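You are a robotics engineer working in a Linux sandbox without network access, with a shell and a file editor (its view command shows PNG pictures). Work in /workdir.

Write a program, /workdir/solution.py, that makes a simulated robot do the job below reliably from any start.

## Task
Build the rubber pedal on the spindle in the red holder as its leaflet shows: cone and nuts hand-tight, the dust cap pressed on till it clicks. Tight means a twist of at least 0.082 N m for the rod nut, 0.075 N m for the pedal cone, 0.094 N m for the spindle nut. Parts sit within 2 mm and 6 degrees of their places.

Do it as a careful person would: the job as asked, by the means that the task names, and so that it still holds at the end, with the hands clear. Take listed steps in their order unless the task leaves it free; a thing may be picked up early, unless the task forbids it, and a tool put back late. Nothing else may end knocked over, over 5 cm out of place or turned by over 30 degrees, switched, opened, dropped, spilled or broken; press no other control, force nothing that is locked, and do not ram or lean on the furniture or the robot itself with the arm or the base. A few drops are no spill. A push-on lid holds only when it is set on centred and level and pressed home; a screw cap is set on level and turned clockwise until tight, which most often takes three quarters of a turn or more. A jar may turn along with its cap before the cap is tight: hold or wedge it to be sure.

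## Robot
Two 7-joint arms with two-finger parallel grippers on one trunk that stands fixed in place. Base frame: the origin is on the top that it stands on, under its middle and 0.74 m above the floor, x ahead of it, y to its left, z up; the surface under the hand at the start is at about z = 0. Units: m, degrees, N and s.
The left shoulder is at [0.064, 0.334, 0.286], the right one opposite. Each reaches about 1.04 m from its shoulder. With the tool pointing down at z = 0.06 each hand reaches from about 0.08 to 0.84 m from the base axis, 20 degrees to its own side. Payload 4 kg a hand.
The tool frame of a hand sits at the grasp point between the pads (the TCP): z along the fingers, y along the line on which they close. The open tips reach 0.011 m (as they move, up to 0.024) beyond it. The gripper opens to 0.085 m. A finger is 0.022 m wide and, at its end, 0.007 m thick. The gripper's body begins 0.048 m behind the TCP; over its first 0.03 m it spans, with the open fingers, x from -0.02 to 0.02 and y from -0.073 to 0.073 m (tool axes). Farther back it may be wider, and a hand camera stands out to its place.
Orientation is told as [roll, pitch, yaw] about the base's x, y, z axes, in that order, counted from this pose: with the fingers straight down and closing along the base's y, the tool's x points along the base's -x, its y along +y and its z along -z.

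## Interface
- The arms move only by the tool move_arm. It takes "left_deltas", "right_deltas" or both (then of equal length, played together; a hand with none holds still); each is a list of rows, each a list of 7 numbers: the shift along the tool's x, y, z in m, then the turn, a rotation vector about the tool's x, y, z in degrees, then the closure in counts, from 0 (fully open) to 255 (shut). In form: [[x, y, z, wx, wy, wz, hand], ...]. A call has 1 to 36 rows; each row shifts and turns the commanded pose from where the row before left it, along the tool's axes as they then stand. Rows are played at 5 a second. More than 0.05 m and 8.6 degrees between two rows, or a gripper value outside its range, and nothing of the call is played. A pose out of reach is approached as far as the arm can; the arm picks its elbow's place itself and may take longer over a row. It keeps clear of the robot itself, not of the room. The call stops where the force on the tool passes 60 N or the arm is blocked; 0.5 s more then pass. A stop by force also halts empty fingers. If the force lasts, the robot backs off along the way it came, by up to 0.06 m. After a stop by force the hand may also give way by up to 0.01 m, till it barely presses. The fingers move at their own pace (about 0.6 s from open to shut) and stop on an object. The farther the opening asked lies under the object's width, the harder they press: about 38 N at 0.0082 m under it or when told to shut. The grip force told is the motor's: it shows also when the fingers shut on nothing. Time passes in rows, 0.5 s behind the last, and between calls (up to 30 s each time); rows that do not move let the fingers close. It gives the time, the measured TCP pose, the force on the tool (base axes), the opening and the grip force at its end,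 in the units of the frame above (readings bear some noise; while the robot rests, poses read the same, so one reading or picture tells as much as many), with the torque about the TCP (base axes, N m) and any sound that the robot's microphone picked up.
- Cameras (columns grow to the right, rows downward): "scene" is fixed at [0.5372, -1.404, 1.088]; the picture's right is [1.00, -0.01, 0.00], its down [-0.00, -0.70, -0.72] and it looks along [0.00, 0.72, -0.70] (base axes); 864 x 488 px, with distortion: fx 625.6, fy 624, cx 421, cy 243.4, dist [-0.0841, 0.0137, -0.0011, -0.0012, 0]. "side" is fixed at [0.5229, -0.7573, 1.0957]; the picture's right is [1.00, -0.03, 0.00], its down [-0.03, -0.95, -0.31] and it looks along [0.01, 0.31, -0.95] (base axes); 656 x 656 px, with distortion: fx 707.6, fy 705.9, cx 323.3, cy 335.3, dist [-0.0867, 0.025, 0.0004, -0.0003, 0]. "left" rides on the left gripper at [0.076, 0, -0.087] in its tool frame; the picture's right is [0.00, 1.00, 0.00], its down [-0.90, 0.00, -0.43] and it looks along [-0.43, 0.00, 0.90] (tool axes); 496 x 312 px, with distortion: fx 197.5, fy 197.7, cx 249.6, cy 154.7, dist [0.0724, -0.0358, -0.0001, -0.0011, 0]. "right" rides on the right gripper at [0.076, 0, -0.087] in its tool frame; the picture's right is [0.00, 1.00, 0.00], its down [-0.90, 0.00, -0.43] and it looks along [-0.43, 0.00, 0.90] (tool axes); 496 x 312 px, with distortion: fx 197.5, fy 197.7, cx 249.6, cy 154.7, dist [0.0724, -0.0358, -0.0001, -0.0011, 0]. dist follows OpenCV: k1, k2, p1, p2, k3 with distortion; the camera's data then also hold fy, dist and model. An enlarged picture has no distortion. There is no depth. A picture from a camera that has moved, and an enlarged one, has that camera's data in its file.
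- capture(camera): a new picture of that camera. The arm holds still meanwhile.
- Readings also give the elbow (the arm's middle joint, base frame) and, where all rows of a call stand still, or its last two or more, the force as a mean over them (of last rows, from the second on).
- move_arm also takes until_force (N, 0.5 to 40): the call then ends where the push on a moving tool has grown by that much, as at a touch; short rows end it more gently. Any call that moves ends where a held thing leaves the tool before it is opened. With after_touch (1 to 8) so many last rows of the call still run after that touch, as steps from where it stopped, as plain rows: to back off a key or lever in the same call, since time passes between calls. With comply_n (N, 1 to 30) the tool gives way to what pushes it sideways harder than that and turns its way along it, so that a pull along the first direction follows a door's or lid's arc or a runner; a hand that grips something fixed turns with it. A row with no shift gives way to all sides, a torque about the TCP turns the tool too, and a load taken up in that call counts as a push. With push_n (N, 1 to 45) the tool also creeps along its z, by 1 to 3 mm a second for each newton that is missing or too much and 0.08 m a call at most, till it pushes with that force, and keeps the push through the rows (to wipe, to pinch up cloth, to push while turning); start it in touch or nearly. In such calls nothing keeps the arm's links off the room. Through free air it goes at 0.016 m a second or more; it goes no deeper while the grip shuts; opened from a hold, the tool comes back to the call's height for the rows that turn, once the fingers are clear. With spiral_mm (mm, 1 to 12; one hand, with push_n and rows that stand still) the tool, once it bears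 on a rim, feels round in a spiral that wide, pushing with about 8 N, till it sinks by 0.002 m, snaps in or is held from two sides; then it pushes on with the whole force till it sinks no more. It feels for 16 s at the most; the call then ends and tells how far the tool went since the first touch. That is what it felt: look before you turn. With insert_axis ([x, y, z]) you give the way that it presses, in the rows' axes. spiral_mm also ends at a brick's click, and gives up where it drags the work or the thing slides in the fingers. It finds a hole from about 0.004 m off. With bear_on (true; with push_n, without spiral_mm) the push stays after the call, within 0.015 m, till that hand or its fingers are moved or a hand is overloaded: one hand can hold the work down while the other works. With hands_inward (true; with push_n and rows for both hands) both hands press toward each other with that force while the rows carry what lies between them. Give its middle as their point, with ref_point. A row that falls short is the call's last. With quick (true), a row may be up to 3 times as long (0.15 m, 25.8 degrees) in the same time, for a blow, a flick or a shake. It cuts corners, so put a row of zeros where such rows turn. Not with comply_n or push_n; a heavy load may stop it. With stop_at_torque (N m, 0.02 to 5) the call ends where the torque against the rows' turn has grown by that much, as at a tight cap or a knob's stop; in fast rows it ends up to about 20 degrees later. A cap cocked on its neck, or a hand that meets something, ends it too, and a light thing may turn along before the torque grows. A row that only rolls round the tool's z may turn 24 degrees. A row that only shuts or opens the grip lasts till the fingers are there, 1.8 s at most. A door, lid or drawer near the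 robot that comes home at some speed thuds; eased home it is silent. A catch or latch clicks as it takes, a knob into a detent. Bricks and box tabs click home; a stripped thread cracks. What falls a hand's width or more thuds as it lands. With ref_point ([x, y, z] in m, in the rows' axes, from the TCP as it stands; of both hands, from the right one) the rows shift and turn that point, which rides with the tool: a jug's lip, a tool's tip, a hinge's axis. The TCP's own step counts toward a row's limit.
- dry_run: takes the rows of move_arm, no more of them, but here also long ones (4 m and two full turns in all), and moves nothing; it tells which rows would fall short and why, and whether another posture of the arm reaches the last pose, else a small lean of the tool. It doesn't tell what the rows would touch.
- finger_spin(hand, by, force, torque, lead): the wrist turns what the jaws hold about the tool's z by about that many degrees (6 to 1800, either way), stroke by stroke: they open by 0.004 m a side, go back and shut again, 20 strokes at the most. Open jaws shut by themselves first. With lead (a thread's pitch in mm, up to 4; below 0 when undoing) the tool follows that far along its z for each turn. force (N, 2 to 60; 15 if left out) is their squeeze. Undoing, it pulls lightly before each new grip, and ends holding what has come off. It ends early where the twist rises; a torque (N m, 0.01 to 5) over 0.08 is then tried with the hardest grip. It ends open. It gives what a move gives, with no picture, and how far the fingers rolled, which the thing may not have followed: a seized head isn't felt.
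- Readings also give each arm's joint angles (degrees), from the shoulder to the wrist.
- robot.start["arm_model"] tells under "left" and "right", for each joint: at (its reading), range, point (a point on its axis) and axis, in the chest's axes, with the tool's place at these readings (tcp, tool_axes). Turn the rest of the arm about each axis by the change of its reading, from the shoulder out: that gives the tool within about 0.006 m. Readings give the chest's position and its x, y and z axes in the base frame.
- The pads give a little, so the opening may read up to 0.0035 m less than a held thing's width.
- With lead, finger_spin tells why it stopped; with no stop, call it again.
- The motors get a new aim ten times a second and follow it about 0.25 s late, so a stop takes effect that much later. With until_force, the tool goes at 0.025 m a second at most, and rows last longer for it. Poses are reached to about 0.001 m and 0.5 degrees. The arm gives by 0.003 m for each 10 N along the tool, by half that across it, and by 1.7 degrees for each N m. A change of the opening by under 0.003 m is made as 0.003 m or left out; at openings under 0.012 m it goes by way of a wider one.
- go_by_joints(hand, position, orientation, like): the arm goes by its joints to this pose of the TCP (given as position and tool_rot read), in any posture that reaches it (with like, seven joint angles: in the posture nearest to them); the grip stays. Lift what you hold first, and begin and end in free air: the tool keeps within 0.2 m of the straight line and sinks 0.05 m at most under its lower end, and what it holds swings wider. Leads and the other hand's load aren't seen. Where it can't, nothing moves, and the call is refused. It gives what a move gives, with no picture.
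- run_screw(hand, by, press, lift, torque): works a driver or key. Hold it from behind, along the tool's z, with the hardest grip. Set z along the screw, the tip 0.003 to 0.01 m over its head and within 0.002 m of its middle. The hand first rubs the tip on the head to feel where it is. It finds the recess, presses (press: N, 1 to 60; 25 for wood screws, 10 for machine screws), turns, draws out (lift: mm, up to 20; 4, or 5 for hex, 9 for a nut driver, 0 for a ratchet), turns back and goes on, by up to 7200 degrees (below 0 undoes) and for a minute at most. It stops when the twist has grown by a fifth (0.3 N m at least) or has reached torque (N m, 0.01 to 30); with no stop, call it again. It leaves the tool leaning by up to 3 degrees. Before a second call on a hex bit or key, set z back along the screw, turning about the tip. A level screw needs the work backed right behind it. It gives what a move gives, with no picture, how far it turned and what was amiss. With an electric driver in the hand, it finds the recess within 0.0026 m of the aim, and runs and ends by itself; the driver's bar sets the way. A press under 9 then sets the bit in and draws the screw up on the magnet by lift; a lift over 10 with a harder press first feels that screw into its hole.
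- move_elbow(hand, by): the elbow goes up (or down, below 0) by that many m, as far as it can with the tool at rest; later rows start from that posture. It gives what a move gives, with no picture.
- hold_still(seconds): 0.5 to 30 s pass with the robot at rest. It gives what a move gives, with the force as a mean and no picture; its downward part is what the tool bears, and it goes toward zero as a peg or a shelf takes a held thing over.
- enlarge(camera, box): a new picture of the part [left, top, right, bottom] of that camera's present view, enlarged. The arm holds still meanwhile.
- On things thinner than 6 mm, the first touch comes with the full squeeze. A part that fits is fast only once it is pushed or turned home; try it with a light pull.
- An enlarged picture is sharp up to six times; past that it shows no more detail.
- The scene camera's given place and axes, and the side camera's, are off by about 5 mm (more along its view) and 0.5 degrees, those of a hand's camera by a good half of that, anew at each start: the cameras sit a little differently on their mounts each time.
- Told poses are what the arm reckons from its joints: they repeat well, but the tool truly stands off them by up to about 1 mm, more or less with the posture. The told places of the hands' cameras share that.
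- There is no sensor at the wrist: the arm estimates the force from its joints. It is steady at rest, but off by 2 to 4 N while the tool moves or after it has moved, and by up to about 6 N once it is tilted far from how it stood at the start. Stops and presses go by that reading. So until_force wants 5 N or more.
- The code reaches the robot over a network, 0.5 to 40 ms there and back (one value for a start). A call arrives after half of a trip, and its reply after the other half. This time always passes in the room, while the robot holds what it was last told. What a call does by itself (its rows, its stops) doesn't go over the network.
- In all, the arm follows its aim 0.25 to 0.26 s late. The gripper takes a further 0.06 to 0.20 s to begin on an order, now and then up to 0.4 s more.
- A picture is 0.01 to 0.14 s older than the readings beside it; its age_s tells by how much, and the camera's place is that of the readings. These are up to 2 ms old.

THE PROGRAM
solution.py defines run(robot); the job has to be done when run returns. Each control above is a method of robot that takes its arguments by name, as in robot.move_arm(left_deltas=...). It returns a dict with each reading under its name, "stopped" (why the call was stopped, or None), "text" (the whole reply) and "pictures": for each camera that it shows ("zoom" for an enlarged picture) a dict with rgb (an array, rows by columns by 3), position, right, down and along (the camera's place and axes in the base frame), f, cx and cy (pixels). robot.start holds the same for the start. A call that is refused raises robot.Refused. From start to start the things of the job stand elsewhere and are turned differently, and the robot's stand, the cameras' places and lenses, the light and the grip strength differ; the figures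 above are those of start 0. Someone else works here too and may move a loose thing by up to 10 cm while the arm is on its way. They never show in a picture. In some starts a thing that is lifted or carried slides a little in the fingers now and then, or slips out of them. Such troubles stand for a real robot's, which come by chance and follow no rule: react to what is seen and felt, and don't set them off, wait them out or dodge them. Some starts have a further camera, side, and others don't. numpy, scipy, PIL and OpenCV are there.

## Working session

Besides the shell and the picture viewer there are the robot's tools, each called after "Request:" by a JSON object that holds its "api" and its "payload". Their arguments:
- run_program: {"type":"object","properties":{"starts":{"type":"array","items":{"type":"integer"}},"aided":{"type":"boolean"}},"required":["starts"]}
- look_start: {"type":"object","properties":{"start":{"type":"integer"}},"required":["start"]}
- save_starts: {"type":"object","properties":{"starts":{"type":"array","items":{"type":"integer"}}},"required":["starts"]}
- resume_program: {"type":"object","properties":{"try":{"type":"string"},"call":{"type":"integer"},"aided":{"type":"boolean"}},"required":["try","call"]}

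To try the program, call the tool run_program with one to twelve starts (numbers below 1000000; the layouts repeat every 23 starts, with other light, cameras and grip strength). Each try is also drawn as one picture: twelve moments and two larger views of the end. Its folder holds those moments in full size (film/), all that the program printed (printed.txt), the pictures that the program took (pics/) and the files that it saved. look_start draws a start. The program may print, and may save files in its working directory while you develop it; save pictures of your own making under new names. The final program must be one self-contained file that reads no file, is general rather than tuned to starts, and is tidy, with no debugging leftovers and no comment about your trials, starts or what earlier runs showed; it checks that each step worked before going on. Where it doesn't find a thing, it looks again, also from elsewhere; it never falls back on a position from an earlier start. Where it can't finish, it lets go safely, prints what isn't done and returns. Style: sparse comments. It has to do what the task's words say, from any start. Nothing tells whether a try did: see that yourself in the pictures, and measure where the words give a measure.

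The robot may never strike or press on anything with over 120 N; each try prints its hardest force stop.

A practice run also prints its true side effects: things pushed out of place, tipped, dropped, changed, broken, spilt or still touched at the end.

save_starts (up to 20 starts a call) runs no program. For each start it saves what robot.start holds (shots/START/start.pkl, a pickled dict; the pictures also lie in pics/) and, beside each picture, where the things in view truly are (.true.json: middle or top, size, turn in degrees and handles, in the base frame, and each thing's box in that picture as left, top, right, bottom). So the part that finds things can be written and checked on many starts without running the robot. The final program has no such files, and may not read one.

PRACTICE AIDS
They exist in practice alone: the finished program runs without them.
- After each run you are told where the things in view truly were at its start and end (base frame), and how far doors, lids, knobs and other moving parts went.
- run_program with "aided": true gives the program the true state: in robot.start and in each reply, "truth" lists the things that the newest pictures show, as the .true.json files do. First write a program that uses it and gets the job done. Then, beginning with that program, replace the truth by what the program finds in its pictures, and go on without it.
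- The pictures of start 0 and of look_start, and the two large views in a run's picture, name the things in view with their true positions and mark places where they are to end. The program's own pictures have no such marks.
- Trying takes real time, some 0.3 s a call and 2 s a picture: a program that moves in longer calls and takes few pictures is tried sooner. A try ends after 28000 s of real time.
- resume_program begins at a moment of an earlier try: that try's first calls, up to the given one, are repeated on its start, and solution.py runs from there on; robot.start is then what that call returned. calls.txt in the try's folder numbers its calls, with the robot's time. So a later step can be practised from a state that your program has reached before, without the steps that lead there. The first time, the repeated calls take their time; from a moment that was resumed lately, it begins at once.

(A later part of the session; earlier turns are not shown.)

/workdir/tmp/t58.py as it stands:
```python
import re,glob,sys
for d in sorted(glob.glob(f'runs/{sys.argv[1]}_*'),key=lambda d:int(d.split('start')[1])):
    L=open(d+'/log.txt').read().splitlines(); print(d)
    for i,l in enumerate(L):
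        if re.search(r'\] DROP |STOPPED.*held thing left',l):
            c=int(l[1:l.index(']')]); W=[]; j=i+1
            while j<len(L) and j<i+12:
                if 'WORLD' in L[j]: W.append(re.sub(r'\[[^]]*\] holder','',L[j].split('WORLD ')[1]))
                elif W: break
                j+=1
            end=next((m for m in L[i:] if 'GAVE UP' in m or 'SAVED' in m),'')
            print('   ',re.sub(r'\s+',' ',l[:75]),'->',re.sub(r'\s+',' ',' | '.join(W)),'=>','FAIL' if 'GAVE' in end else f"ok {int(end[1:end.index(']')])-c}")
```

Request:
{"api": "run_program", "payload": {"starts": [23,34,37,38,39,40,41,42,47,48,49,50], "aided": true}}

```text
start 23: the program ran to its end; ended at 1720 s after 967 calls; force stops 0; side effects: none; picture: runs/035_start23/film.png
truly, at the start (base frame, m): dust seal middle [0.404, -0.333, 0.021], turned -36.0 degrees; pedal ball race middle [0.438, -0.358, 0.021], turned -36.0 degrees; inner plate middle [0.521, -0.26, 0.043], turned -55.0 degrees; pedal barrel middle [0.567, -0.233, 0.033], turned -3.0 degrees; tread block middle [0.587, -0.174, 0.033], turned 4.0 degrees; tread block middle [0.635, -0.262, 0.033], turned 73.0 degrees; pedal reflector middle [0.748, -0.331, 0.031], turned -46.0 degrees; pedal reflector middle [0.783, -0.366, 0.031], turned -46.0 degrees; outer plate middle [0.863, -0.455, 0.014], turned -45.0 degrees; race cup middle [0.703, -0.356, 0.005], turned -46.0 degrees; pedal ball race middle [0.472, -0.382, 0.021], turned -36.0 degrees; brass washer middle [0.506, -0.407, 0.02], turned -36.0 degrees; rod nut middle [0.488, -0.534, 0.004], turned 63.0 degrees; rod nut middle [0.842, -0.503, 0.004], turned 98.0 degrees; pedal cone middle [0.836, -0.632, 0.007], turned -120.0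 degrees; spindle nut middle [0.74, -0.51, 0.004], turned -163.0 degrees
truly, at the end (base frame, m): dust seal middle [0.658, -0.389, 0.032], turned -2.0 degrees; pedal ball race middle [0.658, -0.389, 0.036], turned -2.0 degrees; inner plate middle [0.657, -0.389, 0.077], turned -46.0 degrees; pedal barrel middle [0.657, -0.389, 0.074], turned -19.0 degrees; tread block middle [0.677, -0.41, 0.074], turned -47.0 degrees; tread block middle [0.637, -0.368, 0.074], turned 132.0 degrees; pedal reflector middle [0.682, -0.415, 0.081], turned -47.0 degrees; pedal reflector middle [0.631, -0.362, 0.081], turned -48.0 degrees; outer plate middle [0.657, -0.389, 0.109], turned -46.0 degrees; race cup middle [0.657, -0.389, 0.112], turned 74.0 degrees; pedal ball race middle [0.657, -0.389, 0.114], turned -31.0 degrees; brass washer middle [0.557, -0.412, 0.001], turned -35.0 degrees; rod nut middle [0.677, -0.41, 0.114], turned 52.0 degrees; rod nut middle [0.637, -0.368, 0.114], turned 103.0 degrees; pedal cone middle [0.658, -0.389, 0.121], turned -125.0 degrees; spindle nut middle [0.74, -0.51, 0.004], turned -163.0 degrees
TROUBLE 13 the cone has been moved
TROUBLE 14 the brass washer was not gripped
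TROUBLE 14 the brass washer was not gripped
TROUBLE 14 the brass washer has slipped out
TROUBLE 14 the brass washer was not gripped
TROUBLE 14 the brass washer was not gripped
GAVE UP 14 the brass washer was not gripped

start 34: the program ran to its end; ended at 1685 s after 803 calls; force stops 0; side effects: none; picture: runs/035_start34/film.png
truly, at the start (base frame, m): dust seal middle [0.398, -0.333, 0.021], turned -45.0 degrees; pedal ball race middle [0.428, -0.362, 0.021], turned -45.0 degrees; inner plate middle [0.621, -0.192, 0.043], turned -115.0 degrees; pedal barrel middle [0.742, -0.408, 0.033], turned 104.0 degrees; tread block middle [0.688, -0.237, 0.033], turned 4.0 degrees; tread block middle [0.687, -0.442, 0.033], turned -14.0 degrees; pedal reflector middle [0.82, -0.327, 0.031], turned -77.0 degrees; pedal reflector middle [0.831, -0.375, 0.031], turned -77.0 degrees; outer plate middle [0.794, -0.545, 0.014], turned -22.0 degrees; race cup middle [0.76, -0.466, 0.005], turned 176.0 degrees; pedal ball race middle [0.457, -0.392, 0.021], turned -45.0 degrees; brass washer middle [0.487, -0.422, 0.02], turned -45.0 degrees; rod nut middle [0.747, -0.26, 0.004], turned -78.0 degrees; rod nut middle [0.647, -0.496, 0.004], turned 164.0 degrees; pedal cone middle [0.445, -0.263, 0.007], turned 122.0 degrees; spindle nut middle [0.538, -0.213, 0.004], turned -164.0 degrees
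truly, at the end (base frame, m): dust seal middle [0.658, -0.318, 0.032], turned -8.0 degrees; pedal ball race middle [0.658, -0.318, 0.036], turned 51.0 degrees; inner plate middle [0.658, -0.318, 0.077], turned -45.0 degrees; pedal barrel middle [0.658, -0.318, 0.074], turned 104.0 degrees; tread block middle [0.678, -0.339, 0.074], turned -47.0 degrees; tread block middle [0.636, -0.297, 0.074], turned 134.0 degrees; pedal reflector middle [0.684, -0.343, 0.081], turned -47.0 degrees; pedal reflector middle [0.631, -0.292, 0.081], turned -46.0 degrees; outer plate middle [0.657, -0.318, 0.108], turned -45.0 degrees; race cup middle [0.657, -0.318, 0.112], turned 176.0 degrees; pedal ball race middle [0.657, -0.318, 0.114], turned -29.0 degrees; brass washer middle [0.658, -0.319, 0.129], turned -31.0 degrees; rod nut middle [0.637, -0.298, 0.114], turned -129.0 degrees; rod nut middle [0.678, -0.339, 0.114], turned 103.0 degrees; pedal cone middle [0.658, -0.318, 0.121], turned 108.0 degrees; spindle nut middle [0.658, -0.318, 0.133], turned 141.0 degrees
TROUBLE 15 the spindle nut has been moved
ALL DONE

start 37: the program ran to its end; ended at 1596 s after 978 calls; force stops 0; side effects: none; picture: runs/035_start37/film.png
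truly, at the start (base frame, m): dust seal middle [0.343, -0.261, 0.021], turned -45.0 degrees; pedal ball race middle [0.373, -0.291, 0.021], turned -45.0 degrees; inner plate middle [0.548, -0.273, 0.043], turned -48.0 degrees; pedal barrel middle [0.475, -0.112, 0.033], turned 134.0 degrees; tread block middle [0.505, -0.305, 0.033], turned -67.0 degrees; tread block middle [0.452, -0.23, 0.033], turned 93.0 degrees; pedal reflector middle [0.785, -0.322, 0.031], turned -39.0 degrees; pedal reflector middle [0.824, -0.353, 0.031], turned -39.0 degrees; outer plate middle [0.936, -0.426, 0.014], turned -13.0 degrees; race cup middle [0.666, -0.611, 0.005], turned -132.0 degrees; pedal ball race middle [0.403, -0.32, 0.021], turned -45.0 degrees; brass washer middle [0.433, -0.35, 0.02], turned -45.0 degrees; rod nut middle [0.656, -0.438, 0.004], turned 72.0 degrees; rod nut middle [0.638, -0.538, 0.004], turned -77.0 degrees; pedal cone middle [0.699, -0.251, 0.007], turned 61.0 degrees; spindle nut middle [0.876, -0.57, 0.004], turned 130.0 degrees
truly, at the end (base frame, m): dust seal middle [0.658, -0.318, 0.032], turned 159.0 degrees; pedal ball race middle [0.658, -0.318, 0.036], turned -170.0 degrees; inner plate middle [0.658, -0.318, 0.077], turned -46.0 degrees; pedal barrel middle [0.658, -0.318, 0.074], turned 105.0 degrees; tread block middle [0.638, -0.297, 0.074], turned 132.0 degrees; tread block middle [0.678, -0.339, 0.074], turned -47.0 degrees; pedal reflector middle [0.683, -0.345, 0.081], turned -49.0 degrees; pedal reflector middle [0.633, -0.292, 0.081], turned -48.0 degrees; outer plate middle [0.657, -0.318, 0.108], turned -46.0 degrees; race cup middle [0.657, -0.318, 0.112], turned -119.0 degrees; pedal ball race middle [0.658, -0.318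, 0.114], turned -48.0 degrees; brass washer middle [0.578, -0.303, 0.001], turned 74.0 degrees; rod nut middle [0.678, -0.339, 0.114], turned 73.0 degrees; rod nut middle [0.637, -0.297, 0.114], turned -79.0 degrees; pedal cone middle [0.658, -0.318, 0.121], turned 75.0 degrees; spindle nut middle [0.876, -0.57, 0.004], turned 130.0 degrees
TROUBLE 14 the brass washer was not gripped
TROUBLE 14 the brass washer was not gripped
TROUBLE 14 the brass washer was not gripped
TROUBLE 14 the brass washer was not gripped
TROUBLE 14 the brass washer was not gripped
GAVE UP 14 the brass washer was not gripped

start 38: the program ran to its end; ended at 1874 s after 1025 calls; force stops 0; side effects: none; picture: runs/035_start38/film.png
truly, at the start (base frame, m): dust seal middle [0.484, -0.222, 0.021], turned -50.0 degrees; pedal ball race middle [0.511, -0.254, 0.021], turned -50.0 degrees; inner plate middle [0.595, -0.186, 0.043], turned -91.0 degrees; pedal barrel middle [0.623, -0.044, 0.033], turned -169.0 degrees; tread block middle [0.689, -0.079, 0.033], turned -59.0 degrees; tread block middle [0.749, -0.438, 0.033], turned 155.0 degrees; pedal reflector middle [0.787, -0.491, 0.031], turned -19.0 degrees; pedal reflector middle [0.834, -0.507, 0.031], turned -19.0 degrees; outer plate middle [0.862, -0.423, 0.014], turned -47.0 degrees; race cup middle [0.588, -0.415, 0.005], turned -167.0 degrees; pedal ball race middle [0.538, -0.286, 0.021], turned -50.0 degrees; brass washer middle [0.565, -0.318, 0.02], turned -50.0 degrees; rod nut middle [0.62, -0.448, 0.004], turned -80.0 degrees; rod nut middle [0.717, -0.516, 0.004], turned 126.0 degrees; pedal cone middle [0.744, -0.565, 0.007], turned -155.0 degrees; spindle nut middle [0.547, -0.47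, 0.004], turned 154.0 degrees
truly, at the end (base frame, m): dust seal middle [0.693, -0.354, 0.032], turned 6.0 degrees; pedal ball race middle [0.693, -0.353, 0.036], turned 0.0 degrees; inner plate middle [0.693, -0.354, 0.077], turned -46.0 degrees; pedal barrel middle [0.693, -0.353, 0.074], turned 160.0 degrees; tread block middle [0.714, -0.375, 0.074], turned -47.0 degrees; tread block middle [0.673, -0.333, 0.074], turned 135.0 degrees; pedal reflector middle [0.72, -0.381, 0.081], turned -47.0 degrees; pedal reflector middle [0.668, -0.328, 0.081], turned -45.0 degrees; outer plate middle [0.693, -0.354, 0.109], turned -45.0 degrees; race cup middle [0.693, -0.354, 0.112], turned -167.0 degrees; pedal ball race middle [0.693, -0.354, 0.114], turned -104.0 degrees; brass washer middle [0.693, -0.354, 0.129], turned -61.0 degrees; rod nut middle [0.713, -0.374, 0.116], turned -155.0 degrees; rod nut middle [0.673, -0.333, 0.114], turned 107.0 degrees; pedal cone middle [0.693, -0.354, 0.121], turned -90.0 degrees; spindle nut middle [0.693, -0.354, 0.136], turned -62.0 degrees
ALL DONE

start 39: the program ran to its end; ended at 3525 s after 3086 calls; force stops 1, the hardest at 70 N; side effects: none; picture: runs/035_start39/film.png
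truly, at the start (base frame, m): dust seal middle [0.324, -0.244, 0.021], turned -40.0 degrees; pedal ball race middle [0.356, -0.271, 0.021], turned -40.0 degrees; inner plate middle [0.564, -0.238, 0.043], turned 174.0 degrees; pedal barrel middle [0.673, -0.199, 0.033], turned 39.0 degrees; tread block middle [0.448, -0.194, 0.033], turned 83.0 degrees; tread block middle [0.608, -0.415, 0.033], turned 141.0 degrees; pedal reflector middle [0.776, -0.303, 0.031], turned -42.0 degrees; pedal reflector middle [0.814, -0.336, 0.031], turned -42.0 degrees; outer plate middle [0.811, -0.482, 0.014], turned -65.0 degrees; race cup middle [0.678, -0.536, 0.005], turned 144.0 degrees; pedal ball race middle [0.388, -0.298, 0.021], turned -40.0 degrees; brass washer middle [0.421, -0.325, 0.02], turned -40.0 degrees; rod nut middle [0.522, -0.453, 0.004], turned -20.0 degrees; rod nut middle [0.7, -0.588, 0.004], turned 2.0 degrees; pedal cone middle [0.741, -0.425, 0.007], turned -46.0 degrees; spindle nut middle [0.475, -0.424, 0.004], turned 37.0 degrees
truly, at the end (base frame, m): dust seal middle [0.657, -0.318, 0.032], turned 153.0 degrees; pedal ball race middle [0.657, -0.318, 0.036], turned -162.0 degrees; inner plate middle [0.658, -0.319, 0.077], turned 135.0 degrees; pedal barrel middle [0.657, -0.318, 0.074], turned 9.0 degrees; tread block middle [0.679, -0.339, 0.074], turned -45.0 degrees; tread block middle [0.637, -0.298, 0.074], turned 134.0 degrees; pedal reflector middle [0.685, -0.345, 0.081], turned -45.0 degrees; pedal reflector middle [0.632, -0.293, 0.082], turned -47.0 degrees; outer plate middle [0.659, -0.319, 0.109], turned -44.0 degrees; race cup middle [0.678, -0.536, 0.005], turned 144.0 degrees; pedal ball race middle [0.388, -0.298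, 0.021], turned -40.0 degrees; brass washer middle [0.421, -0.325, 0.02], turned -40.0 degrees; rod nut middle [0.679, -0.339, 0.114], turned -56.0 degrees; rod nut middle [0.705, -0.551, 0.006], turned -46.0 degrees; pedal cone middle [0.741, -0.425, 0.007], turned -46.0 degrees; spindle nut middle [0.475, -0.424, 0.004], turned 37.0 degrees
TROUBLE 10 the rod nut could not be taken up
TROUBLE 10 a move was stopped: stopped in row 2 (right hand): the force on the tool passed its limit at 70 N (the reading
TROUBLE 10 the rod nut could not be taken up
TROUBLE 10 a pose is out of reach
TROUBLE 10 the rod nut could not be taken up
GAVE UP 10 the rod nut could not be taken up

start 40: the program ran to its end; ended at 1973 s after 1239 calls; force stops 0; side effects: none; picture: runs/035_start40/film.png
truly, at the start (base frame, m): dust seal middle [0.371, -0.277, 0.021], turned -47.0 degrees; pedal ball race middle [0.4, -0.308, 0.021], turned -47.0 degrees; inner plate middle [0.545, -0.416, 0.043], turned -174.0 degrees; pedal barrel middle [0.568, -0.148, 0.033], turned 96.0 degrees; tread block middle [0.501, -0.22, 0.033], turned -151.0 degrees; tread block middle [0.47, -0.159, 0.033], turned 104.0 degrees; pedal reflector middle [0.778, -0.35, 0.031], turned -36.0 degrees; pedal reflector middle [0.819, -0.38, 0.031], turned -36.0 degrees; outer plate middle [0.805, -0.475, 0.014], turned -31.0 degrees; race cup middle [0.699, -0.451, 0.005], turned 125.0 degrees; pedal ball race middle [0.428, -0.339, 0.021], turned -47.0 degrees; brass washer middle [0.457, -0.37, 0.02], turned -47.0 degrees; rod nut middle [0.832, -0.58, 0.004], turned 62.0 degrees; rod nut middle [0.617, -0.547, 0.004], turned -119.0 degrees; pedal cone middle [0.941, -0.426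, 0.007], turned -99.0 degrees; spindle nut middle [0.69, -0.62, 0.004], turned -165.0 degrees
truly, at the end (base frame, m): dust seal middle [0.658, -0.318, 0.032], turned 157.0 degrees; pedal ball race middle [0.658, -0.318, 0.036], turned 7.0 degrees; inner plate middle [0.657, -0.318, 0.077], turned -46.0 degrees; pedal barrel middle [0.657, -0.318, 0.074], turned 67.0 degrees; tread block middle [0.637, -0.298, 0.074], turned 134.0 degrees; tread block middle [0.678, -0.34, 0.074], turned -46.0 degrees; pedal reflector middle [0.683, -0.345, 0.081], turned -46.0 degrees; pedal reflector middle [0.632, -0.292, 0.081], turned -46.0 degrees; outer plate middle [0.657, -0.319, 0.109], turned -46.0 degrees; race cup middle [0.657, -0.318, 0.112], turned -137.0 degrees; pedal ball race middle [0.657, -0.318, 0.114], turned -140.0 degrees; brass washer middle [0.509, -0.301, 0.001], turned -68.0 degrees; rod nut middle [0.637, -0.298, 0.114], turned 47.0 degrees; rod nut middle [0.677, -0.339, 0.116], turned -70.0 degrees; pedal cone middle [0.658, -0.318, 0.121], turned 124.0 degrees; spindle nut middle [0.69, -0.62, 0.004], turned -165.0 degrees
TROUBLE 14 the brass washer was not gripped
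TROUBLE 14 the brass washer was not gripped
TROUBLE 14 the brass washer was not gripped
TROUBLE 14 the brass washer was not gripped
TROUBLE 14 the brass washer was not gripped
GAVE UP 14 the brass washer was not gripped

start 41: the program ran to its end; ended at 1587 s after 1310 calls; force stops 0; side effects: pedal block1 on the floor; picture: runs/035_start41/film.png
truly, at the start (base frame, m): dust seal middle [0.327, -0.237, 0.021], turned -51.0 degrees; pedal ball race middle [0.353, -0.27, 0.021], turned -51.0 degrees; inner plate middle [0.627, -0.17, 0.043], turned 49.0 degrees; pedal barrel middle [0.418, -0.112, 0.033], turned -41.0 degrees; tread block middle [0.528, -0.383, 0.033], turned -157.0 degrees; tread block middle [0.473, -0.414, 0.033], turned 172.0 degrees; pedal reflector middle [0.742, -0.41, 0.031], turned -17.0 degrees; pedal reflector middle [0.79, -0.425, 0.031], turned -17.0 degrees; outer plate middle [0.868, -0.474, 0.014], turned -39.0 degrees; race cup middle [0.766, -0.259, 0.005], turned -27.0 degrees; pedal ball race middle [0.379, -0.303, 0.021], turned -51.0 degrees; brass washer middle [0.406, -0.336, 0.02], turned -51.0 degrees; rod nut middle [0.8, -0.682, 0.004], turned -138.0 degrees; rod nut middle [0.55, -0.246, 0.004], turned -143.0 degrees; pedal cone middle [0.704, -0.193, 0.007], turned 82.0 degrees; spindle nut middle [0.656, -0.455, 0.004], turned 156.0 degrees
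truly, at the end (base frame, m): dust seal middle [0.658, -0.318, 0.032], turned 149.0 degrees; pedal ball race middle [0.657, -0.318, 0.036], turned -137.0 degrees; inner plate middle [0.658, -0.318, 0.077], turned 135.0 degrees; pedal barrel middle [0.658, -0.318, 0.074], turned -132.0 degrees; tread block middle [0.528, -0.383, 0.033], turned -157.0 degrees; tread block middle [1.131, -0.35, -0.727], turned 91.0 degrees; pedal reflector middle [0.742, -0.41, 0.031], turned -17.0 degrees; pedal reflector middle [0.79, -0.425, 0.031], turned -17.0 degrees; outer plate middle [0.868, -0.474, 0.014], turned -39.0 degrees; race cup middle [0.766, -0.259, 0.005], turned -27.0 degrees; pedal ball race middle [0.379, -0.303, 0.021], turned -51.0 degrees; brass washer middle [0.406, -0.336, 0.02], turned -51.0 degrees; rod nut middle [0.8, -0.682, 0.004], turned -138.0 degrees; rod nut middle [0.55, -0.246, 0.004], turned -143.0 degrees; pedal cone middle [0.704, -0.193, 0.007], turned 82.0 degrees; spindle nut middle [0.656, -0.455, 0.004], turned 156.0 degrees
TROUBLE 4 the tread block was not found again
TROUBLE 4 a pose is out of reach
TROUBLE 4 the tread block was not found again
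TROUBLE 4 the tread block was not found again
TROUBLE 4 the tread block was not found again
GAVE UP 4 the tread block was not found again

start 42: the program ran to its end; ended at 1214 s after 923 calls; force stops 0; side effects: none; picture: runs/035_start42/film.png
truly, at the start (base frame, m): dust seal middle [0.33, -0.232, 0.021], turned -46.0 degrees; pedal ball race middle [0.359, -0.262, 0.021], turned -46.0 degrees; inner plate middle [0.599, -0.195, 0.043], turned -143.0 degrees; pedal barrel middle [0.548, -0.375, 0.033], turned -64.0 degrees; tread block middle [0.607, -0.469, 0.033], turned 134.0 degrees; tread block middle [0.597, -0.058, 0.033], turned -61.0 degrees; pedal reflector middle [0.739, -0.462, 0.031], turned -16.0 degrees; pedal reflector middle [0.787, -0.476, 0.031], turned -16.0 degrees; outer plate middle [0.888, -0.503, 0.014], turned -56.0 degrees; race cup middle [0.681, -0.562, 0.005], turned -99.0 degrees; pedal ball race middle [0.387, -0.293, 0.021], turned -46.0 degrees; brass washer middle [0.416, -0.323, 0.02], turned -46.0 degrees; rod nut middle [0.495, -0.43, 0.004], turned 48.0 degrees; rod nut middle [0.786, -0.596, 0.004], turned 170.0 degrees; pedal cone middle [0.716, -0.266, 0.007], turned -62.0 degrees; spindle nut middle [0.572, -0.312, 0.004], turned 104.0 degrees
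truly, at the end (base frame, m): dust seal middle [0.657, -0.318, 0.032], turned -3.0 degrees; pedal ball race middle [0.658, -0.318, 0.036], turned -138.0 degrees; inner plate middle [0.658, -0.318, 0.077], turned -46.0 degrees; pedal barrel middle [0.657, -0.319, 0.074], turned -66.0 degrees; tread block middle [0.678, -0.339, 0.074], turned -45.0 degrees; tread block middle [0.637, -0.297, 0.074], turned 136.0 degrees; pedal reflector middle [0.684, -0.344, 0.081], turned -46.0 degrees; pedal reflector middle [0.632, -0.292, 0.081], turned 134.0 degrees; outer plate middle [0.658, -0.318, 0.109], turned -46.0 degrees; race cup middle [0.681, -0.562, 0.005], turned -99.0 degrees; pedal ball race middle [0.387, -0.293, 0.021], turned -46.0 degrees; brass washer middle [0.416, -0.323, 0.02], turned -46.0 degrees; rod nut middle [0.486, -0.465, 0.006], turned -131.0 degrees; rod nut middle [0.786, -0.596, 0.004], turned 170.0 degrees; pedal cone middle [0.716, -0.266, 0.007], turned -62.0 degrees; spindle nut middle [0.572, -0.312, 0.004], turned 104.0 degrees
TROUBLE 7 the reflector was not gripped
TROUBLE 9 the fingers met something on their way down
TROUBLE 9 the rod nut was not gripped
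TROUBLE 9 the fingers met something on their way down
TROUBLE 9 the fingers met something on their way down
TROUBLE 9 the rod nut was not gripped
GAVE UP 9 the rod nut was not gripped

start 47: the program ran to its end; ended at 2737 s after 2496 calls; force stops 0; side effects: none; picture: runs/035_start47/film.png
truly, at the start (base frame, m): dust seal middle [0.433, -0.249, 0.021], turned -61.0 degrees; pedal ball race middle [0.453, -0.285, 0.021], turned -61.0 degrees; inner plate middle [0.554, -0.396, 0.043], turned -134.0 degrees; pedal barrel middle [0.52, -0.225, 0.033], turned 160.0 degrees; tread block middle [0.476, -0.123, 0.033], turned -42.0 degrees; tread block middle [0.525, -0.008, 0.033], turned -139.0 degrees; pedal reflector middle [0.784, -0.333, 0.031], turned -35.0 degrees; pedal reflector middle [0.825, -0.361, 0.031], turned -35.0 degrees; outer plate middle [0.921, -0.482, 0.014], turned -54.0 degrees; race cup middle [0.669, -0.439, 0.005], turned 24.0 degrees; pedal ball race middle [0.473, -0.322, 0.021], turned -61.0 degrees; brass washer middle [0.493, -0.359, 0.02], turned -61.0 degrees; rod nut middle [0.733, -0.394, 0.004], turned -49.0 degrees; rod nut middle [0.592, -0.214, 0.004], turned -95.0 degrees; pedal cone middle [0.656, -0.193, 0.007], turned -68.0 degrees; spindle nut middle [0.709, -0.67, 0.004], turned -121.0 degrees
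truly, at the end (base frame, m): dust seal middle [0.658, -0.318, 0.032], turned 169.0 degrees; pedal ball race middle [0.658, -0.318, 0.036], turned -29.0 degrees; inner plate middle [0.658, -0.318, 0.077], turned -44.0 degrees; pedal barrel middle [0.658, -0.318, 0.074], turned 147.0 degrees; tread block middle [0.679, -0.338, 0.074], turned -44.0 degrees; tread block middle [0.636, -0.298, 0.074], turned 135.0 degrees; pedal reflector middle [0.684, -0.344, 0.081], turned -44.0 degrees; pedal reflector middle [0.631, -0.293, 0.081], turned -45.0 degrees; outer plate middle [0.657, -0.318, 0.108], turned -44.0 degrees; race cup middle [0.658, -0.318, 0.112], turned 24.0 degrees; pedal ball race middle [0.543, -0.31, 0.011], turned 49.0 degrees; brass washer middle [0.492, -0.359, 0.02], turned -61.0 degrees; rod nut middle [0.637, -0.298, 0.114], turned -7.0 degrees; rod nut middle [0.678, -0.338, 0.114], turned -132.0 degrees; pedal cone middle [0.656, -0.193, 0.007], turned -68.0 degrees; spindle nut middle [0.709, -0.67, 0.004], turned -121.0 degrees
TROUBLE 12 the ball race was not found again
TROUBLE 12 the ball race was not found again
TROUBLE 12 the ball race was not found again
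TROUBLE 12 the ball race was not found again
TROUBLE 12 the ball race was not found again
GAVE UP 12 the ball race was not found again

start 48: the program ran to its end; ended at 2340 s after 1603 calls; force stops 0; side effects: none; picture: runs/035_start48/film.png
truly, at the start (base frame, m): dust seal middle [0.411, -0.263, 0.021], turned -50.0 degrees; pedal ball race middle [0.438, -0.295, 0.021], turned -50.0 degrees; inner plate middle [0.712, -0.455, 0.043], turned 42.0 degrees; pedal barrel middle [0.59, -0.508, 0.033], turned -18.0 degrees; tread block middle [0.533, -0.418, 0.033], turned 98.0 degrees; tread block middle [0.604, -0.115, 0.033], turned 137.0 degrees; pedal reflector middle [0.77, -0.33, 0.031], turned -72.0 degrees; pedal reflector middle [0.785, -0.377, 0.031], turned -72.0 degrees; outer plate middle [0.918, -0.447, 0.014], turned -59.0 degrees; race cup middle [1.012, -0.367, 0.005], turned 37.0 degrees; pedal ball race middle [0.465, -0.327, 0.021], turned -50.0 degrees; brass washer middle [0.492, -0.36, 0.02], turned -50.0 degrees; rod nut middle [0.629, -0.411, 0.004], turned 131.0 degrees; rod nut middle [0.759, -0.531, 0.004], turned 128.0 degrees; pedal cone middle [0.55, -0.179, 0.007], turned 74.0 degrees; spindle nut middle [0.606, -0.549, 0.004], turned -180.0 degrees
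truly, at the end (base frame, m): dust seal middle [0.658, -0.318, 0.032], turned -29.0 degrees; pedal ball race middle [0.658, -0.318, 0.036], turned -4.0 degrees; inner plate middle [0.658, -0.318, 0.077], turned 134.0 degrees; pedal barrel middle [0.658, -0.318, 0.074], turned -23.0 degrees; tread block middle [0.678, -0.339, 0.074], turned -46.0 degrees; tread block middle [0.637, -0.297, 0.074], turned 132.0 degrees; pedal reflector middle [0.683, -0.344, 0.081], turned -46.0 degrees; pedal reflector middle [0.633, -0.291, 0.081], turned 131.0 degrees; outer plate middle [0.658, -0.317, 0.108], turned -46.0 degrees; race cup middle [0.658, -0.318, 0.112], turned -137.0 degrees; pedal ball race middle [0.657, -0.318, 0.114], turned -56.0 degrees; brass washer middle [0.535, -0.32, 0.001], turned 57.0 degrees; rod nut middle [0.678, -0.339, 0.114], turned 104.0 degrees; rod nut middle [0.637, -0.297, 0.114], turned 97.0 degrees; pedal cone middle [0.658, -0.318, 0.121], turned -57.0 degrees; spindle nut middle [0.606, -0.549, 0.004], turned -180.0 degrees
TROUBLE 12 a move was stopped: stopped in row 16 (right hand): the held thing left the tool; the commanded pose is now th
TROUBLE 14 the brass washer was not gripped
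TROUBLE 14 the brass washer was not gripped
TROUBLE 14 the brass washer was not gripped
TROUBLE 14 the brass washer was not gripped
TROUBLE 14 the brass washer was not gripped
GAVE UP 14 the brass washer was not gripped

start 49: the program ran to its end; ended at 723 s after 539 calls; force stops 0; side effects: none; picture: runs/035_start49/film.png
truly, at the start (base frame, m): dust seal middle [0.362, -0.256, 0.021], turned -45.0 degrees; pedal ball race middle [0.392, -0.286, 0.021], turned -45.0 degrees; inner plate middle [0.58, -0.245, 0.043], turned -150.0 degrees; pedal barrel middle [0.725, -0.394, 0.033], turned 149.0 degrees; tread block middle [0.575, -0.353, 0.033], turned -53.0 degrees; tread block middle [0.373, -0.174, 0.033], turned 59.0 degrees; pedal reflector middle [0.782, -0.331, 0.031], turned -45.0 degrees; pedal reflector middle [0.817, -0.367, 0.031], turned -45.0 degrees; outer plate middle [0.906, -0.485, 0.014], turned -39.0 degrees; race cup middle [0.524, -0.457, 0.005], turned -112.0 degrees; pedal ball race middle [0.421, -0.315, 0.021], turned -45.0 degrees; brass washer middle [0.451, -0.345, 0.02], turned -45.0 degrees; rod nut middle [0.482, -0.177, 0.004], turned 124.0 degrees; rod nut middle [0.609, -0.136, 0.004], turned 168.0 degrees; pedal cone middle [0.633, -0.538, 0.007], turned -125.0 degrees; spindle nut middle [0.655, -0.205, 0.004], turned 11.0 degrees
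truly, at the end (base frame, m): dust seal middle [0.657, -0.318, 0.032], turned -15.0 degrees; pedal ball race middle [0.658, -0.318, 0.036], turned -164.0 degrees; inner plate middle [0.658, -0.318, 0.077], turned -46.0 degrees; pedal barrel middle [0.657, -0.318, 0.074], turned -110.0 degrees; tread block middle [0.637, -0.298, 0.074], turned 135.0 degrees; tread block middle [0.678, -0.34, 0.074], turned -44.0 degrees; pedal reflector middle [0.743, -0.345, 0.019], turned -56.0 degrees; pedal reflector middle [0.817, -0.367, 0.031], turned -45.0 degrees; outer plate middle [0.906, -0.485, 0.014], turned -39.0 degrees; race cup middle [0.524, -0.457, 0.005], turned -112.0 degrees; pedal ball race middle [0.421, -0.315, 0.021], turned -45.0 degrees; brass washer middle [0.451, -0.345, 0.02], turned -45.0 degrees; rod nut middle [0.482, -0.177, 0.004], turned 124.0 degrees; rod nut middle [0.609, -0.136, 0.004], turned 168.0 degrees; pedal cone middle [0.633, -0.538, 0.007], turned -125.0 degrees; spindle nut middle [0.655, -0.205, 0.004], turned 11.0 degrees
TROUBLE 3 a move was stopped: stopped in row 8 (right hand): the held thing left the tool; the commanded pose is now the
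TROUBLE 4 a move was stopped: stopped in row 21 (right hand): the held thing left the tool; the commanded pose is now th
TROUBLE 6 the reflector has been moved
TROUBLE 6 the reflector has been moved
TROUBLE 6 the reflector has been moved
TROUBLE 6 the reflector has been moved
TROUBLE 6 the reflector was not gripped
GAVE UP 6 the reflector was not gripped

start 50: the program ran to its end; ended at 3054 s after 1625 calls; force stops 0; side effects: none; picture: runs/035_start50/film.png
truly, at the start (base frame, m): dust seal middle [0.358, -0.239, 0.021], turned -40.0 degrees; pedal ball race middle [0.39, -0.266, 0.021], turned -40.0 degrees; inner plate middle [0.524, -0.125, 0.043], turned 109.0 degrees; pedal barrel middle [0.599, -0.241, 0.033], turned 49.0 degrees; tread block middle [0.503, -0.274, 0.033], turned -18.0 degrees; tread block middle [0.568, -0.344, 0.033], turned 163.0 degrees; pedal reflector middle [0.72, -0.266, 0.031], turned -49.0 degrees; pedal reflector middle [0.753, -0.304, 0.031], turned -49.0 degrees; outer plate middle [0.842, -0.567, 0.014], turned -10.0 degrees; race cup middle [0.692, -0.563, 0.005], turned -165.0 degrees; pedal ball race middle [0.422, -0.293, 0.021], turned -40.0 degrees; brass washer middle [0.454, -0.32, 0.02], turned -40.0 degrees; rod nut middle [0.515, -0.226, 0.004], turned 110.0 degrees; rod nut middle [0.998, -0.404, 0.004], turned -169.0 degrees; pedal cone middle [0.815, -0.365, 0.007], turned -169.0 degrees; spindle nut middle [0.551, -0.474, 0.004], turned -132.0 degrees
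truly, at the end (base frame, m): dust seal middle [0.658, -0.319, 0.032], turned 171.0 degrees; pedal ball race middle [0.658, -0.318, 0.036], turned -4.0 degrees; inner plate middle [0.657, -0.318, 0.077], turned 134.0 degrees; pedal barrel middle [0.658, -0.318, 0.074], turned 33.0 degrees; tread block middle [0.678, -0.339, 0.074], turned -46.0 degrees; tread block middle [0.637, -0.297, 0.074], turned 134.0 degrees; pedal reflector middle [0.683, -0.343, 0.081], turned -46.0 degrees; pedal reflector middle [0.632, -0.292, 0.081], turned -46.0 degrees; outer plate middle [0.657, -0.317, 0.109], turned -46.0 degrees; race cup middle [0.657, -0.318, 0.112], turned -146.0 degrees; pedal ball race middle [0.657, -0.318, 0.114], turned -25.0 degrees; brass washer middle [0.657, -0.319, 0.129], turned -49.0 degrees; rod nut middle [0.677, -0.339, 0.114], turned 61.0 degrees; rod nut middle [0.637, -0.297, 0.114], turned 104.0 degrees; pedal cone middle [0.658, -0.318, 0.121], turned 19.0 degrees; spindle nut middle [0.658, -0.318, 0.133], turned -72.0 degrees
TROUBLE 13 the cone could not be taken up
ALL DONE
```

```bash
cd /workdir; python3 tmp/t58.py 035 2>&1 | cut -c1-170 | tail -60; sed -n '/STEP 14/,$p' runs/035_start23/log.txt | cut -c1-170 | head -60
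```

```text
runs/035_start23
    [572] DROP cone [-29.43 -26.42 165.5 ] travel 1 -> pedal cone [ 86.7 -138.6 9.1] yaw 101.00 tilt 90 => ok 167
    [752] DROP brass washer [-58.69 -50.33 148.55] travel 1 -> brass washer [-56.8 -78.3 1.1] yaw -33.00 tilt 0 => FAIL
    [878] STOPPED move_arm stopped in row 3 (right hand): the held thing left t -> brass washer [-53.3 -88.9 1.1] yaw -36.00 tilt 0 => FAIL
runs/035_start34
    [633] DROP spindle nut [-112.85 -23.08 129.72] travel 1 -> spindle nut [-159.7 -15.8 5.5] yaw -169.00 tilt 0 => ok 132
runs/035_start37
    [126] DROP ball race [-140.85 -106.37 120.4 ] travel 1 -> pedal ball race [-168.3 -132.6 2.4] yaw -125.00 tilt 180 => ok 62
    [655] DROP brass washer [-60.4 -51.19 152. ] travel 1 -> brass washer [-58.7 -47. 1.4] yaw 72.00 tilt 180 => FAIL
runs/035_start38
    [561] DROP ball race [-57.17 -52.04 152.39] travel 1 -> pedal ball race [-54. -53.7 2.2] yaw -57.00 tilt 0 => ok 65
    [642] DROP cone [-29.88 -26.46 165.12] travel 1 -> pedal cone [ -5.3 -109.6 7.2] yaw 129.00 tilt 180 => ok 123
    [895] DROP dust cap [-43.83 -38.1 124.92] travel 1 ->  => ok 130
runs/035_start39
    [335] STOPPED move_arm stopped in row 4 (right hand): the held thing left t ->  => ok 62
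    [335] DROP outer plate [223.56 -8.61 98.51] travel 1 ->  => ok 62
    [461] DROP rod nut [ 122.22 -123.27 114.4 ] travel 1 -> rod nut [ 197.7 -131.3 6.2] yaw -46.00 tilt 90 => FAIL
runs/035_start40
    [515] DROP race cup [ 10.06 -55.39 128.21] travel 1 -> race cup [-10.6 -71.3 6. ] yaw -137.00 tilt 0 => ok 63
    [591] DROP ball race [ 0.06 -0.03 168.15] travel 1 -> pedal ball race [ 9.3 -40.2 8. ] yaw 90.00 tilt 31 => ok 141
    [745] DROP cone [-16.4 -22.64 159.15] travel 1 -> pedal cone [ -10.1 -176.7 8. ] yaw 6.00 tilt 180 => ok 173
    [930] DROP brass washer [ -68.01 -108.15 132.41] travel 1 -> brass washer [-116. -91.6 2. ] yaw -69.00 tilt 0 => FAIL
runs/035_start41
    [184] DROP barrel [-278.32 -26.95 106.12] travel 1 -> pedal barrel [-308.4 -61.5 9.7] yaw -34.00 tilt 90 => ok 67
    [263] DROP tread block [ -45.72 -177.83 105.56] travel 1 -> tread block [ 357. 312.4 -726.3] yaw 91.00 tilt 90 => FAIL
runs/035_start42
    [248] DROP tread block [-175.24 81.31 108.44] travel 1 -> tread block [-136.4 110.4 13.7] yaw -132.00 tilt 90 => ok 102
    [397] DROP reflector [ 99.65 -28.97 165.28] travel 1 -> pedal reflector [132.1 -69.4 2.7] yaw -108.00 tilt 90 => ok 128
    [576] DROP rod nut [ 14.64 -8.93 167.29] travel 1 -> rod nut [ -17.9 -224.8 6.7] yaw -131.00 tilt 90 => FAIL
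runs/035_start47
    [377] DROP rod nut [-106.15 17.43 110.71] travel 1 -> rod nut [-120.2 29.7 5.1] yaw -84.00 tilt 0 => ok 85
    [567] DROP ball race [-60.08 -70.45 149.24] travel 1 -> pedal ball race [-86.5 -75. 12.1] yaw 49.00 tilt 90 => FAIL
runs/035_start48
    [188] DROP barrel [-31.15 -24.25 166.22] travel 1 -> pedal barrel [-96.7 -41.3 33.7] yaw 4.00 tilt 0 => ok 59
    [291] DROP tread block [-29.82 0.66 145.38] travel 1 -> tread block [-29.5 0.5 74.7] yaw 134.00 tilt 0 => ok 18
    [355] DROP reflector [ -9.92 9.29 165.71] travel 1 -> pedal reflector [-5.5 42.9 8.7] yaw 45.00 tilt 104 => ok 249
    [649] DROP rod nut [ 44.23 -87.4 87.6 ] travel 1 ->  => ok 87
    [803] DROP race cup [ 2.07 116.87 291.42] travel 1 -> race cup [ 7.2 113.6 5.7] yaw -47.00 tilt 0 => ok 65
    [882] DROP ball race [-129.88 -143.09 109.18] travel 1 -> pedal ball race [-121.4 -143.8 20.7] yaw -111.00 tilt 57 => ok 261
    [1080] STOPPED move_arm stopped in row 16 (right hand): the held thing left -> pedal ball race [ 11.5 -95.7 2.7] yaw -12.00 tilt 180 | brass washer [ -90.3 -142.4 20.
    [1155] DROP cone [-128.52 -7.29 122.37] travel 1 -> pedal cone [-192.2 86.7 9.7] yaw 143.00 tilt 90 => ok 174
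    [1340] DROP brass washer [-50.48 -59.51 153.27] travel 1 -> brass washer [-71.9 -87.2 1.7] yaw 54.00 tilt 180 => FAIL
runs/035_start49
    [190] STOPPED move_arm stopped in row 8 (right hand): the held thing left t -> pedal barrel [ 124. -113.1 38.8] yaw -141.00 tilt 113 => ok 127
    [331] STOPPED move_arm stopped in row 21 (right hand): the held thing left  -> tread block [-137.5 -26.5 11.8] yaw 148.00 tilt 90 => ok 82
    [456] DROP reflector [ 52.2 46.42 164.65] travel 1 -> pedal reflector [78.3 41.8 18.8] yaw -56.00 tilt 121 => FAIL
runs/035_start50
    [380] DROP rod nut [-102.67 -36.59 118.39] travel 1 -> rod nut [-127.5 -37.2 4.7] yaw 98.00 tilt 0 => ok 86
    [485] DROP rod nut [-30.91 2.17 129.33] travel 1 -> rod nut [-29.3 0.4 120.7] yaw 137.00 tilt 1 => ok 50
    [547] DROP race cup [ 198.89 -148.86 105.27] travel 1 -> race cup [ 185.1 -153. 5.7] yaw -162.00 tilt 0 => ok 62
    [622] DROP ball race [-69.32 -65.42 146.97] travel 1 -> pedal ball race [-104.9 -88.1 2.7] yaw -42.00 tilt 0 => ok 63
    [697] DROP cone [ 85.19 39.35 165.47] travel 1 -> pedal cone [ 87.3 124.2 9.7] yaw -119.00 tilt 90 => ok 745
    [1458] DROP brass washer [ -0.45 -0.48 146.9 ] travel 1 -> brass washer [ 0.4 0.4 129.7] yaw -46.00 tilt 0 => ok 17
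    [1489] DROP spindle nut [ -0.55 -0.84 148.27] travel 1 -> spindle nut [ 0.4 0.4 139.7] yaw -108.00 tilt 0 => ok 53
    [1554] DROP dust cap [ 32.68 -102.12 118.14] travel 1 ->  => ok 71
[739] === STEP 14 brass washer
[741] sight brass washer [ 504.82 -405.88   18.8 ] 144.60 1.00 0.95 #191
[741] grip brass washer Kind 11.07 [-10.4  -0.    0. ] 17.40 ready True slant 0.00
[744] hover [ 0.27  0.02 -0.12] 0.98 #192
[744] both [ 504.84 -405.83   18.19] 144.60 0.99
[747] at [ 0.06 -0.04  0.01]
[748] gap 17.70 [ 1.2 -0.7  0.1]
[749] held [ 0.05 -0.19  0.  ] [0.1  0.03 0.  ] 0.97 17.70 | true [ 1.43  1.   -0.88] tilt 1 dyaw 0.4 #193
[751] held [ 0.    0.01 -0.01] [0.08 0.05 0.  ] 0.98 17.70 | true [ 1.37  1.3  -1.07] tilt 1 dyaw 0.3 #194
[751] seat [-4.84  0.02 -0.19] 0
[752] HEARD thud
[752] DROP brass washer [-58.69 -50.33 148.55] travel 1
[754] TROUBLE 14 induced drop
[755]   WORLD brass washer [ 561. -403.    1.] holder [-56.8 -78.3   1.1] yaw -33.00 tilt 0
[780] found brass washer Kind 2 [ 559.75 -401.81   -0.15] -4.97 0.98
[786] examine brass washer Kind [-58.24 -78.02  -0.71] 0.00 0.97 {'Kind': np.float64(0.97)} 3 #198
[786] grip brass washer Kind 6.45 [-20.  -0.   0.] 17.40 ready True slant 0.00
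[789] hover [-0.17  0.09 -0.  ] 0.86 #201
[789] both [ 560.15 -401.79   -0.59] 0.00 0.92
[790] at [0.47 0.26 0.63]
[791] STOPPED move_arm stopped in row 8 (right hand): the force on the tool changed by as much as was asked; the commanded pose now lies on the row's line, as far along a
[791] touch [0.09 0.4  0.63] [ 1.  -1.2  1.2] -0.36
[792] gap 7.10 [ 1.6 -0.3  4.4]
[792] TROUBLE 14 the brass washer was not gripped
[793]   WORLD brass washer [ 561. -406.    1.] holder [-54.7 -80.4   1.1] yaw -33.00 tilt 0
[819] found brass washer Kind 2 [ 557.85 -407.05   -0.15] -7.20 0.78
[825] examine brass washer Kind [-55.78 -83.12  -0.78] 0.00 0.96 {'Kind': np.float64(0.96)} 3 #205
[825] grip brass washer Kind 9.19 [-40.   5.   0.] 17.40 ready True slant 5.00
[828] hover [ 0.03 -0.1  -0.01] 0.78 #208
[828] both [ 558.31 -407.39   -0.81] 0.00 0.79
[832] at [-0.43  0.38  0.13]
[833] STOPPED move_arm stopped in row 7 (right hand): the force on the tool changed by as much as was asked; the commanded pose now lies on the row's line, as far along a
[833] touch [-0.51  0.3   0.33] [1.  0.1 1.3] -0.37
[834] gap 7.10 [1.5 1.7 4.4]
[834] TROUBLE 14 the brass washer was not gripped
[835]   WORLD brass washer [ 558. -411.    1.] holder [-53.3 -86.1   1.1] yaw -36.00 tilt 0
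[861] found brass washer Kind 2 [ 554.79 -411.65   -0.15] -8.09 0.78
[867] examine brass washer Kind [-54.74 -88.56  -0.59] 0.00 0.98 {'Kind': np.float64(0.98)} 3 #212
[867] grip brass washer Kind 11.95 [-65.   5.  -0.] 17.40 ready True slant 5.00
[872] hover [ 0.08  0.19 -0.05] 0.83 #215
[872] both [ 555.27 -411.71   -0.52] 0.00 0.88
[874] at [-0.03 -0.94 -0.04]
[875] STOPPED move_arm stopped in row 8 (right hand): the force on the tool changed by as much as was asked; the commanded pose now lies on the row's line, as far along a
[875] touch [-0.03 -0.9   0.96] [ 1.1 -0.4  0.3] -0.61
[876] gap 16.80 [ 2.6 -0.2  2. ]
[877] held [-0.08  0.11 -0.01] [0.04 0.02 0.  ] 0.91 16.80 | true [ 1.64 -0.06 -0.68] tilt 0 dyaw 0.5 #216
[878] STOPPED move_arm stopped in row 3 (right hand): the held thing left the tool; the commanded pose is now the measured one
[878] TROUBLE 14 the brass washer has slipped out
[879]   WORLD brass washer [ 556. -413.    1.] holder [-53.3 -88.9   1.1] yaw -36.00 tilt 0
[904] found brass washer Kind 2 [ 553.98 -411.31   -0.15] -8.53 0.78
[910] examine brass washer Kind [-55.5  -88.79  -0.38] 0.00 0.98 {'Kind': np.float64(0.98)} 3 #220
[910] grip brass washer Kind 14.02 [-60.  10.  -0.] 17.40 ready True slant 10.00
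[913] hover [ 0.01 -0.09 -0.08] 0.87 #223
[913] both [ 554.51 -411.48   -0.61] 0.00 0.92
[915] at [-0.25 -0.59  0.31]
[916] STOPPED move_arm stopped in row 9 (right hand): the force on the tool changed by as much as was asked; the commanded pose now lies on the row's line, as far along a
[916] touch [-0.68 -0.34  0.64] [0.6 0.2 0.2] -0.52
[917] gap 8.00 [ 0.6 -0.5  3.1]
[917] TROUBLE 14 the brass washer was not gripped
[944] found brass washer Kind 2 [ 555.41 -410.68   -0.15] -8.69 0.57
```

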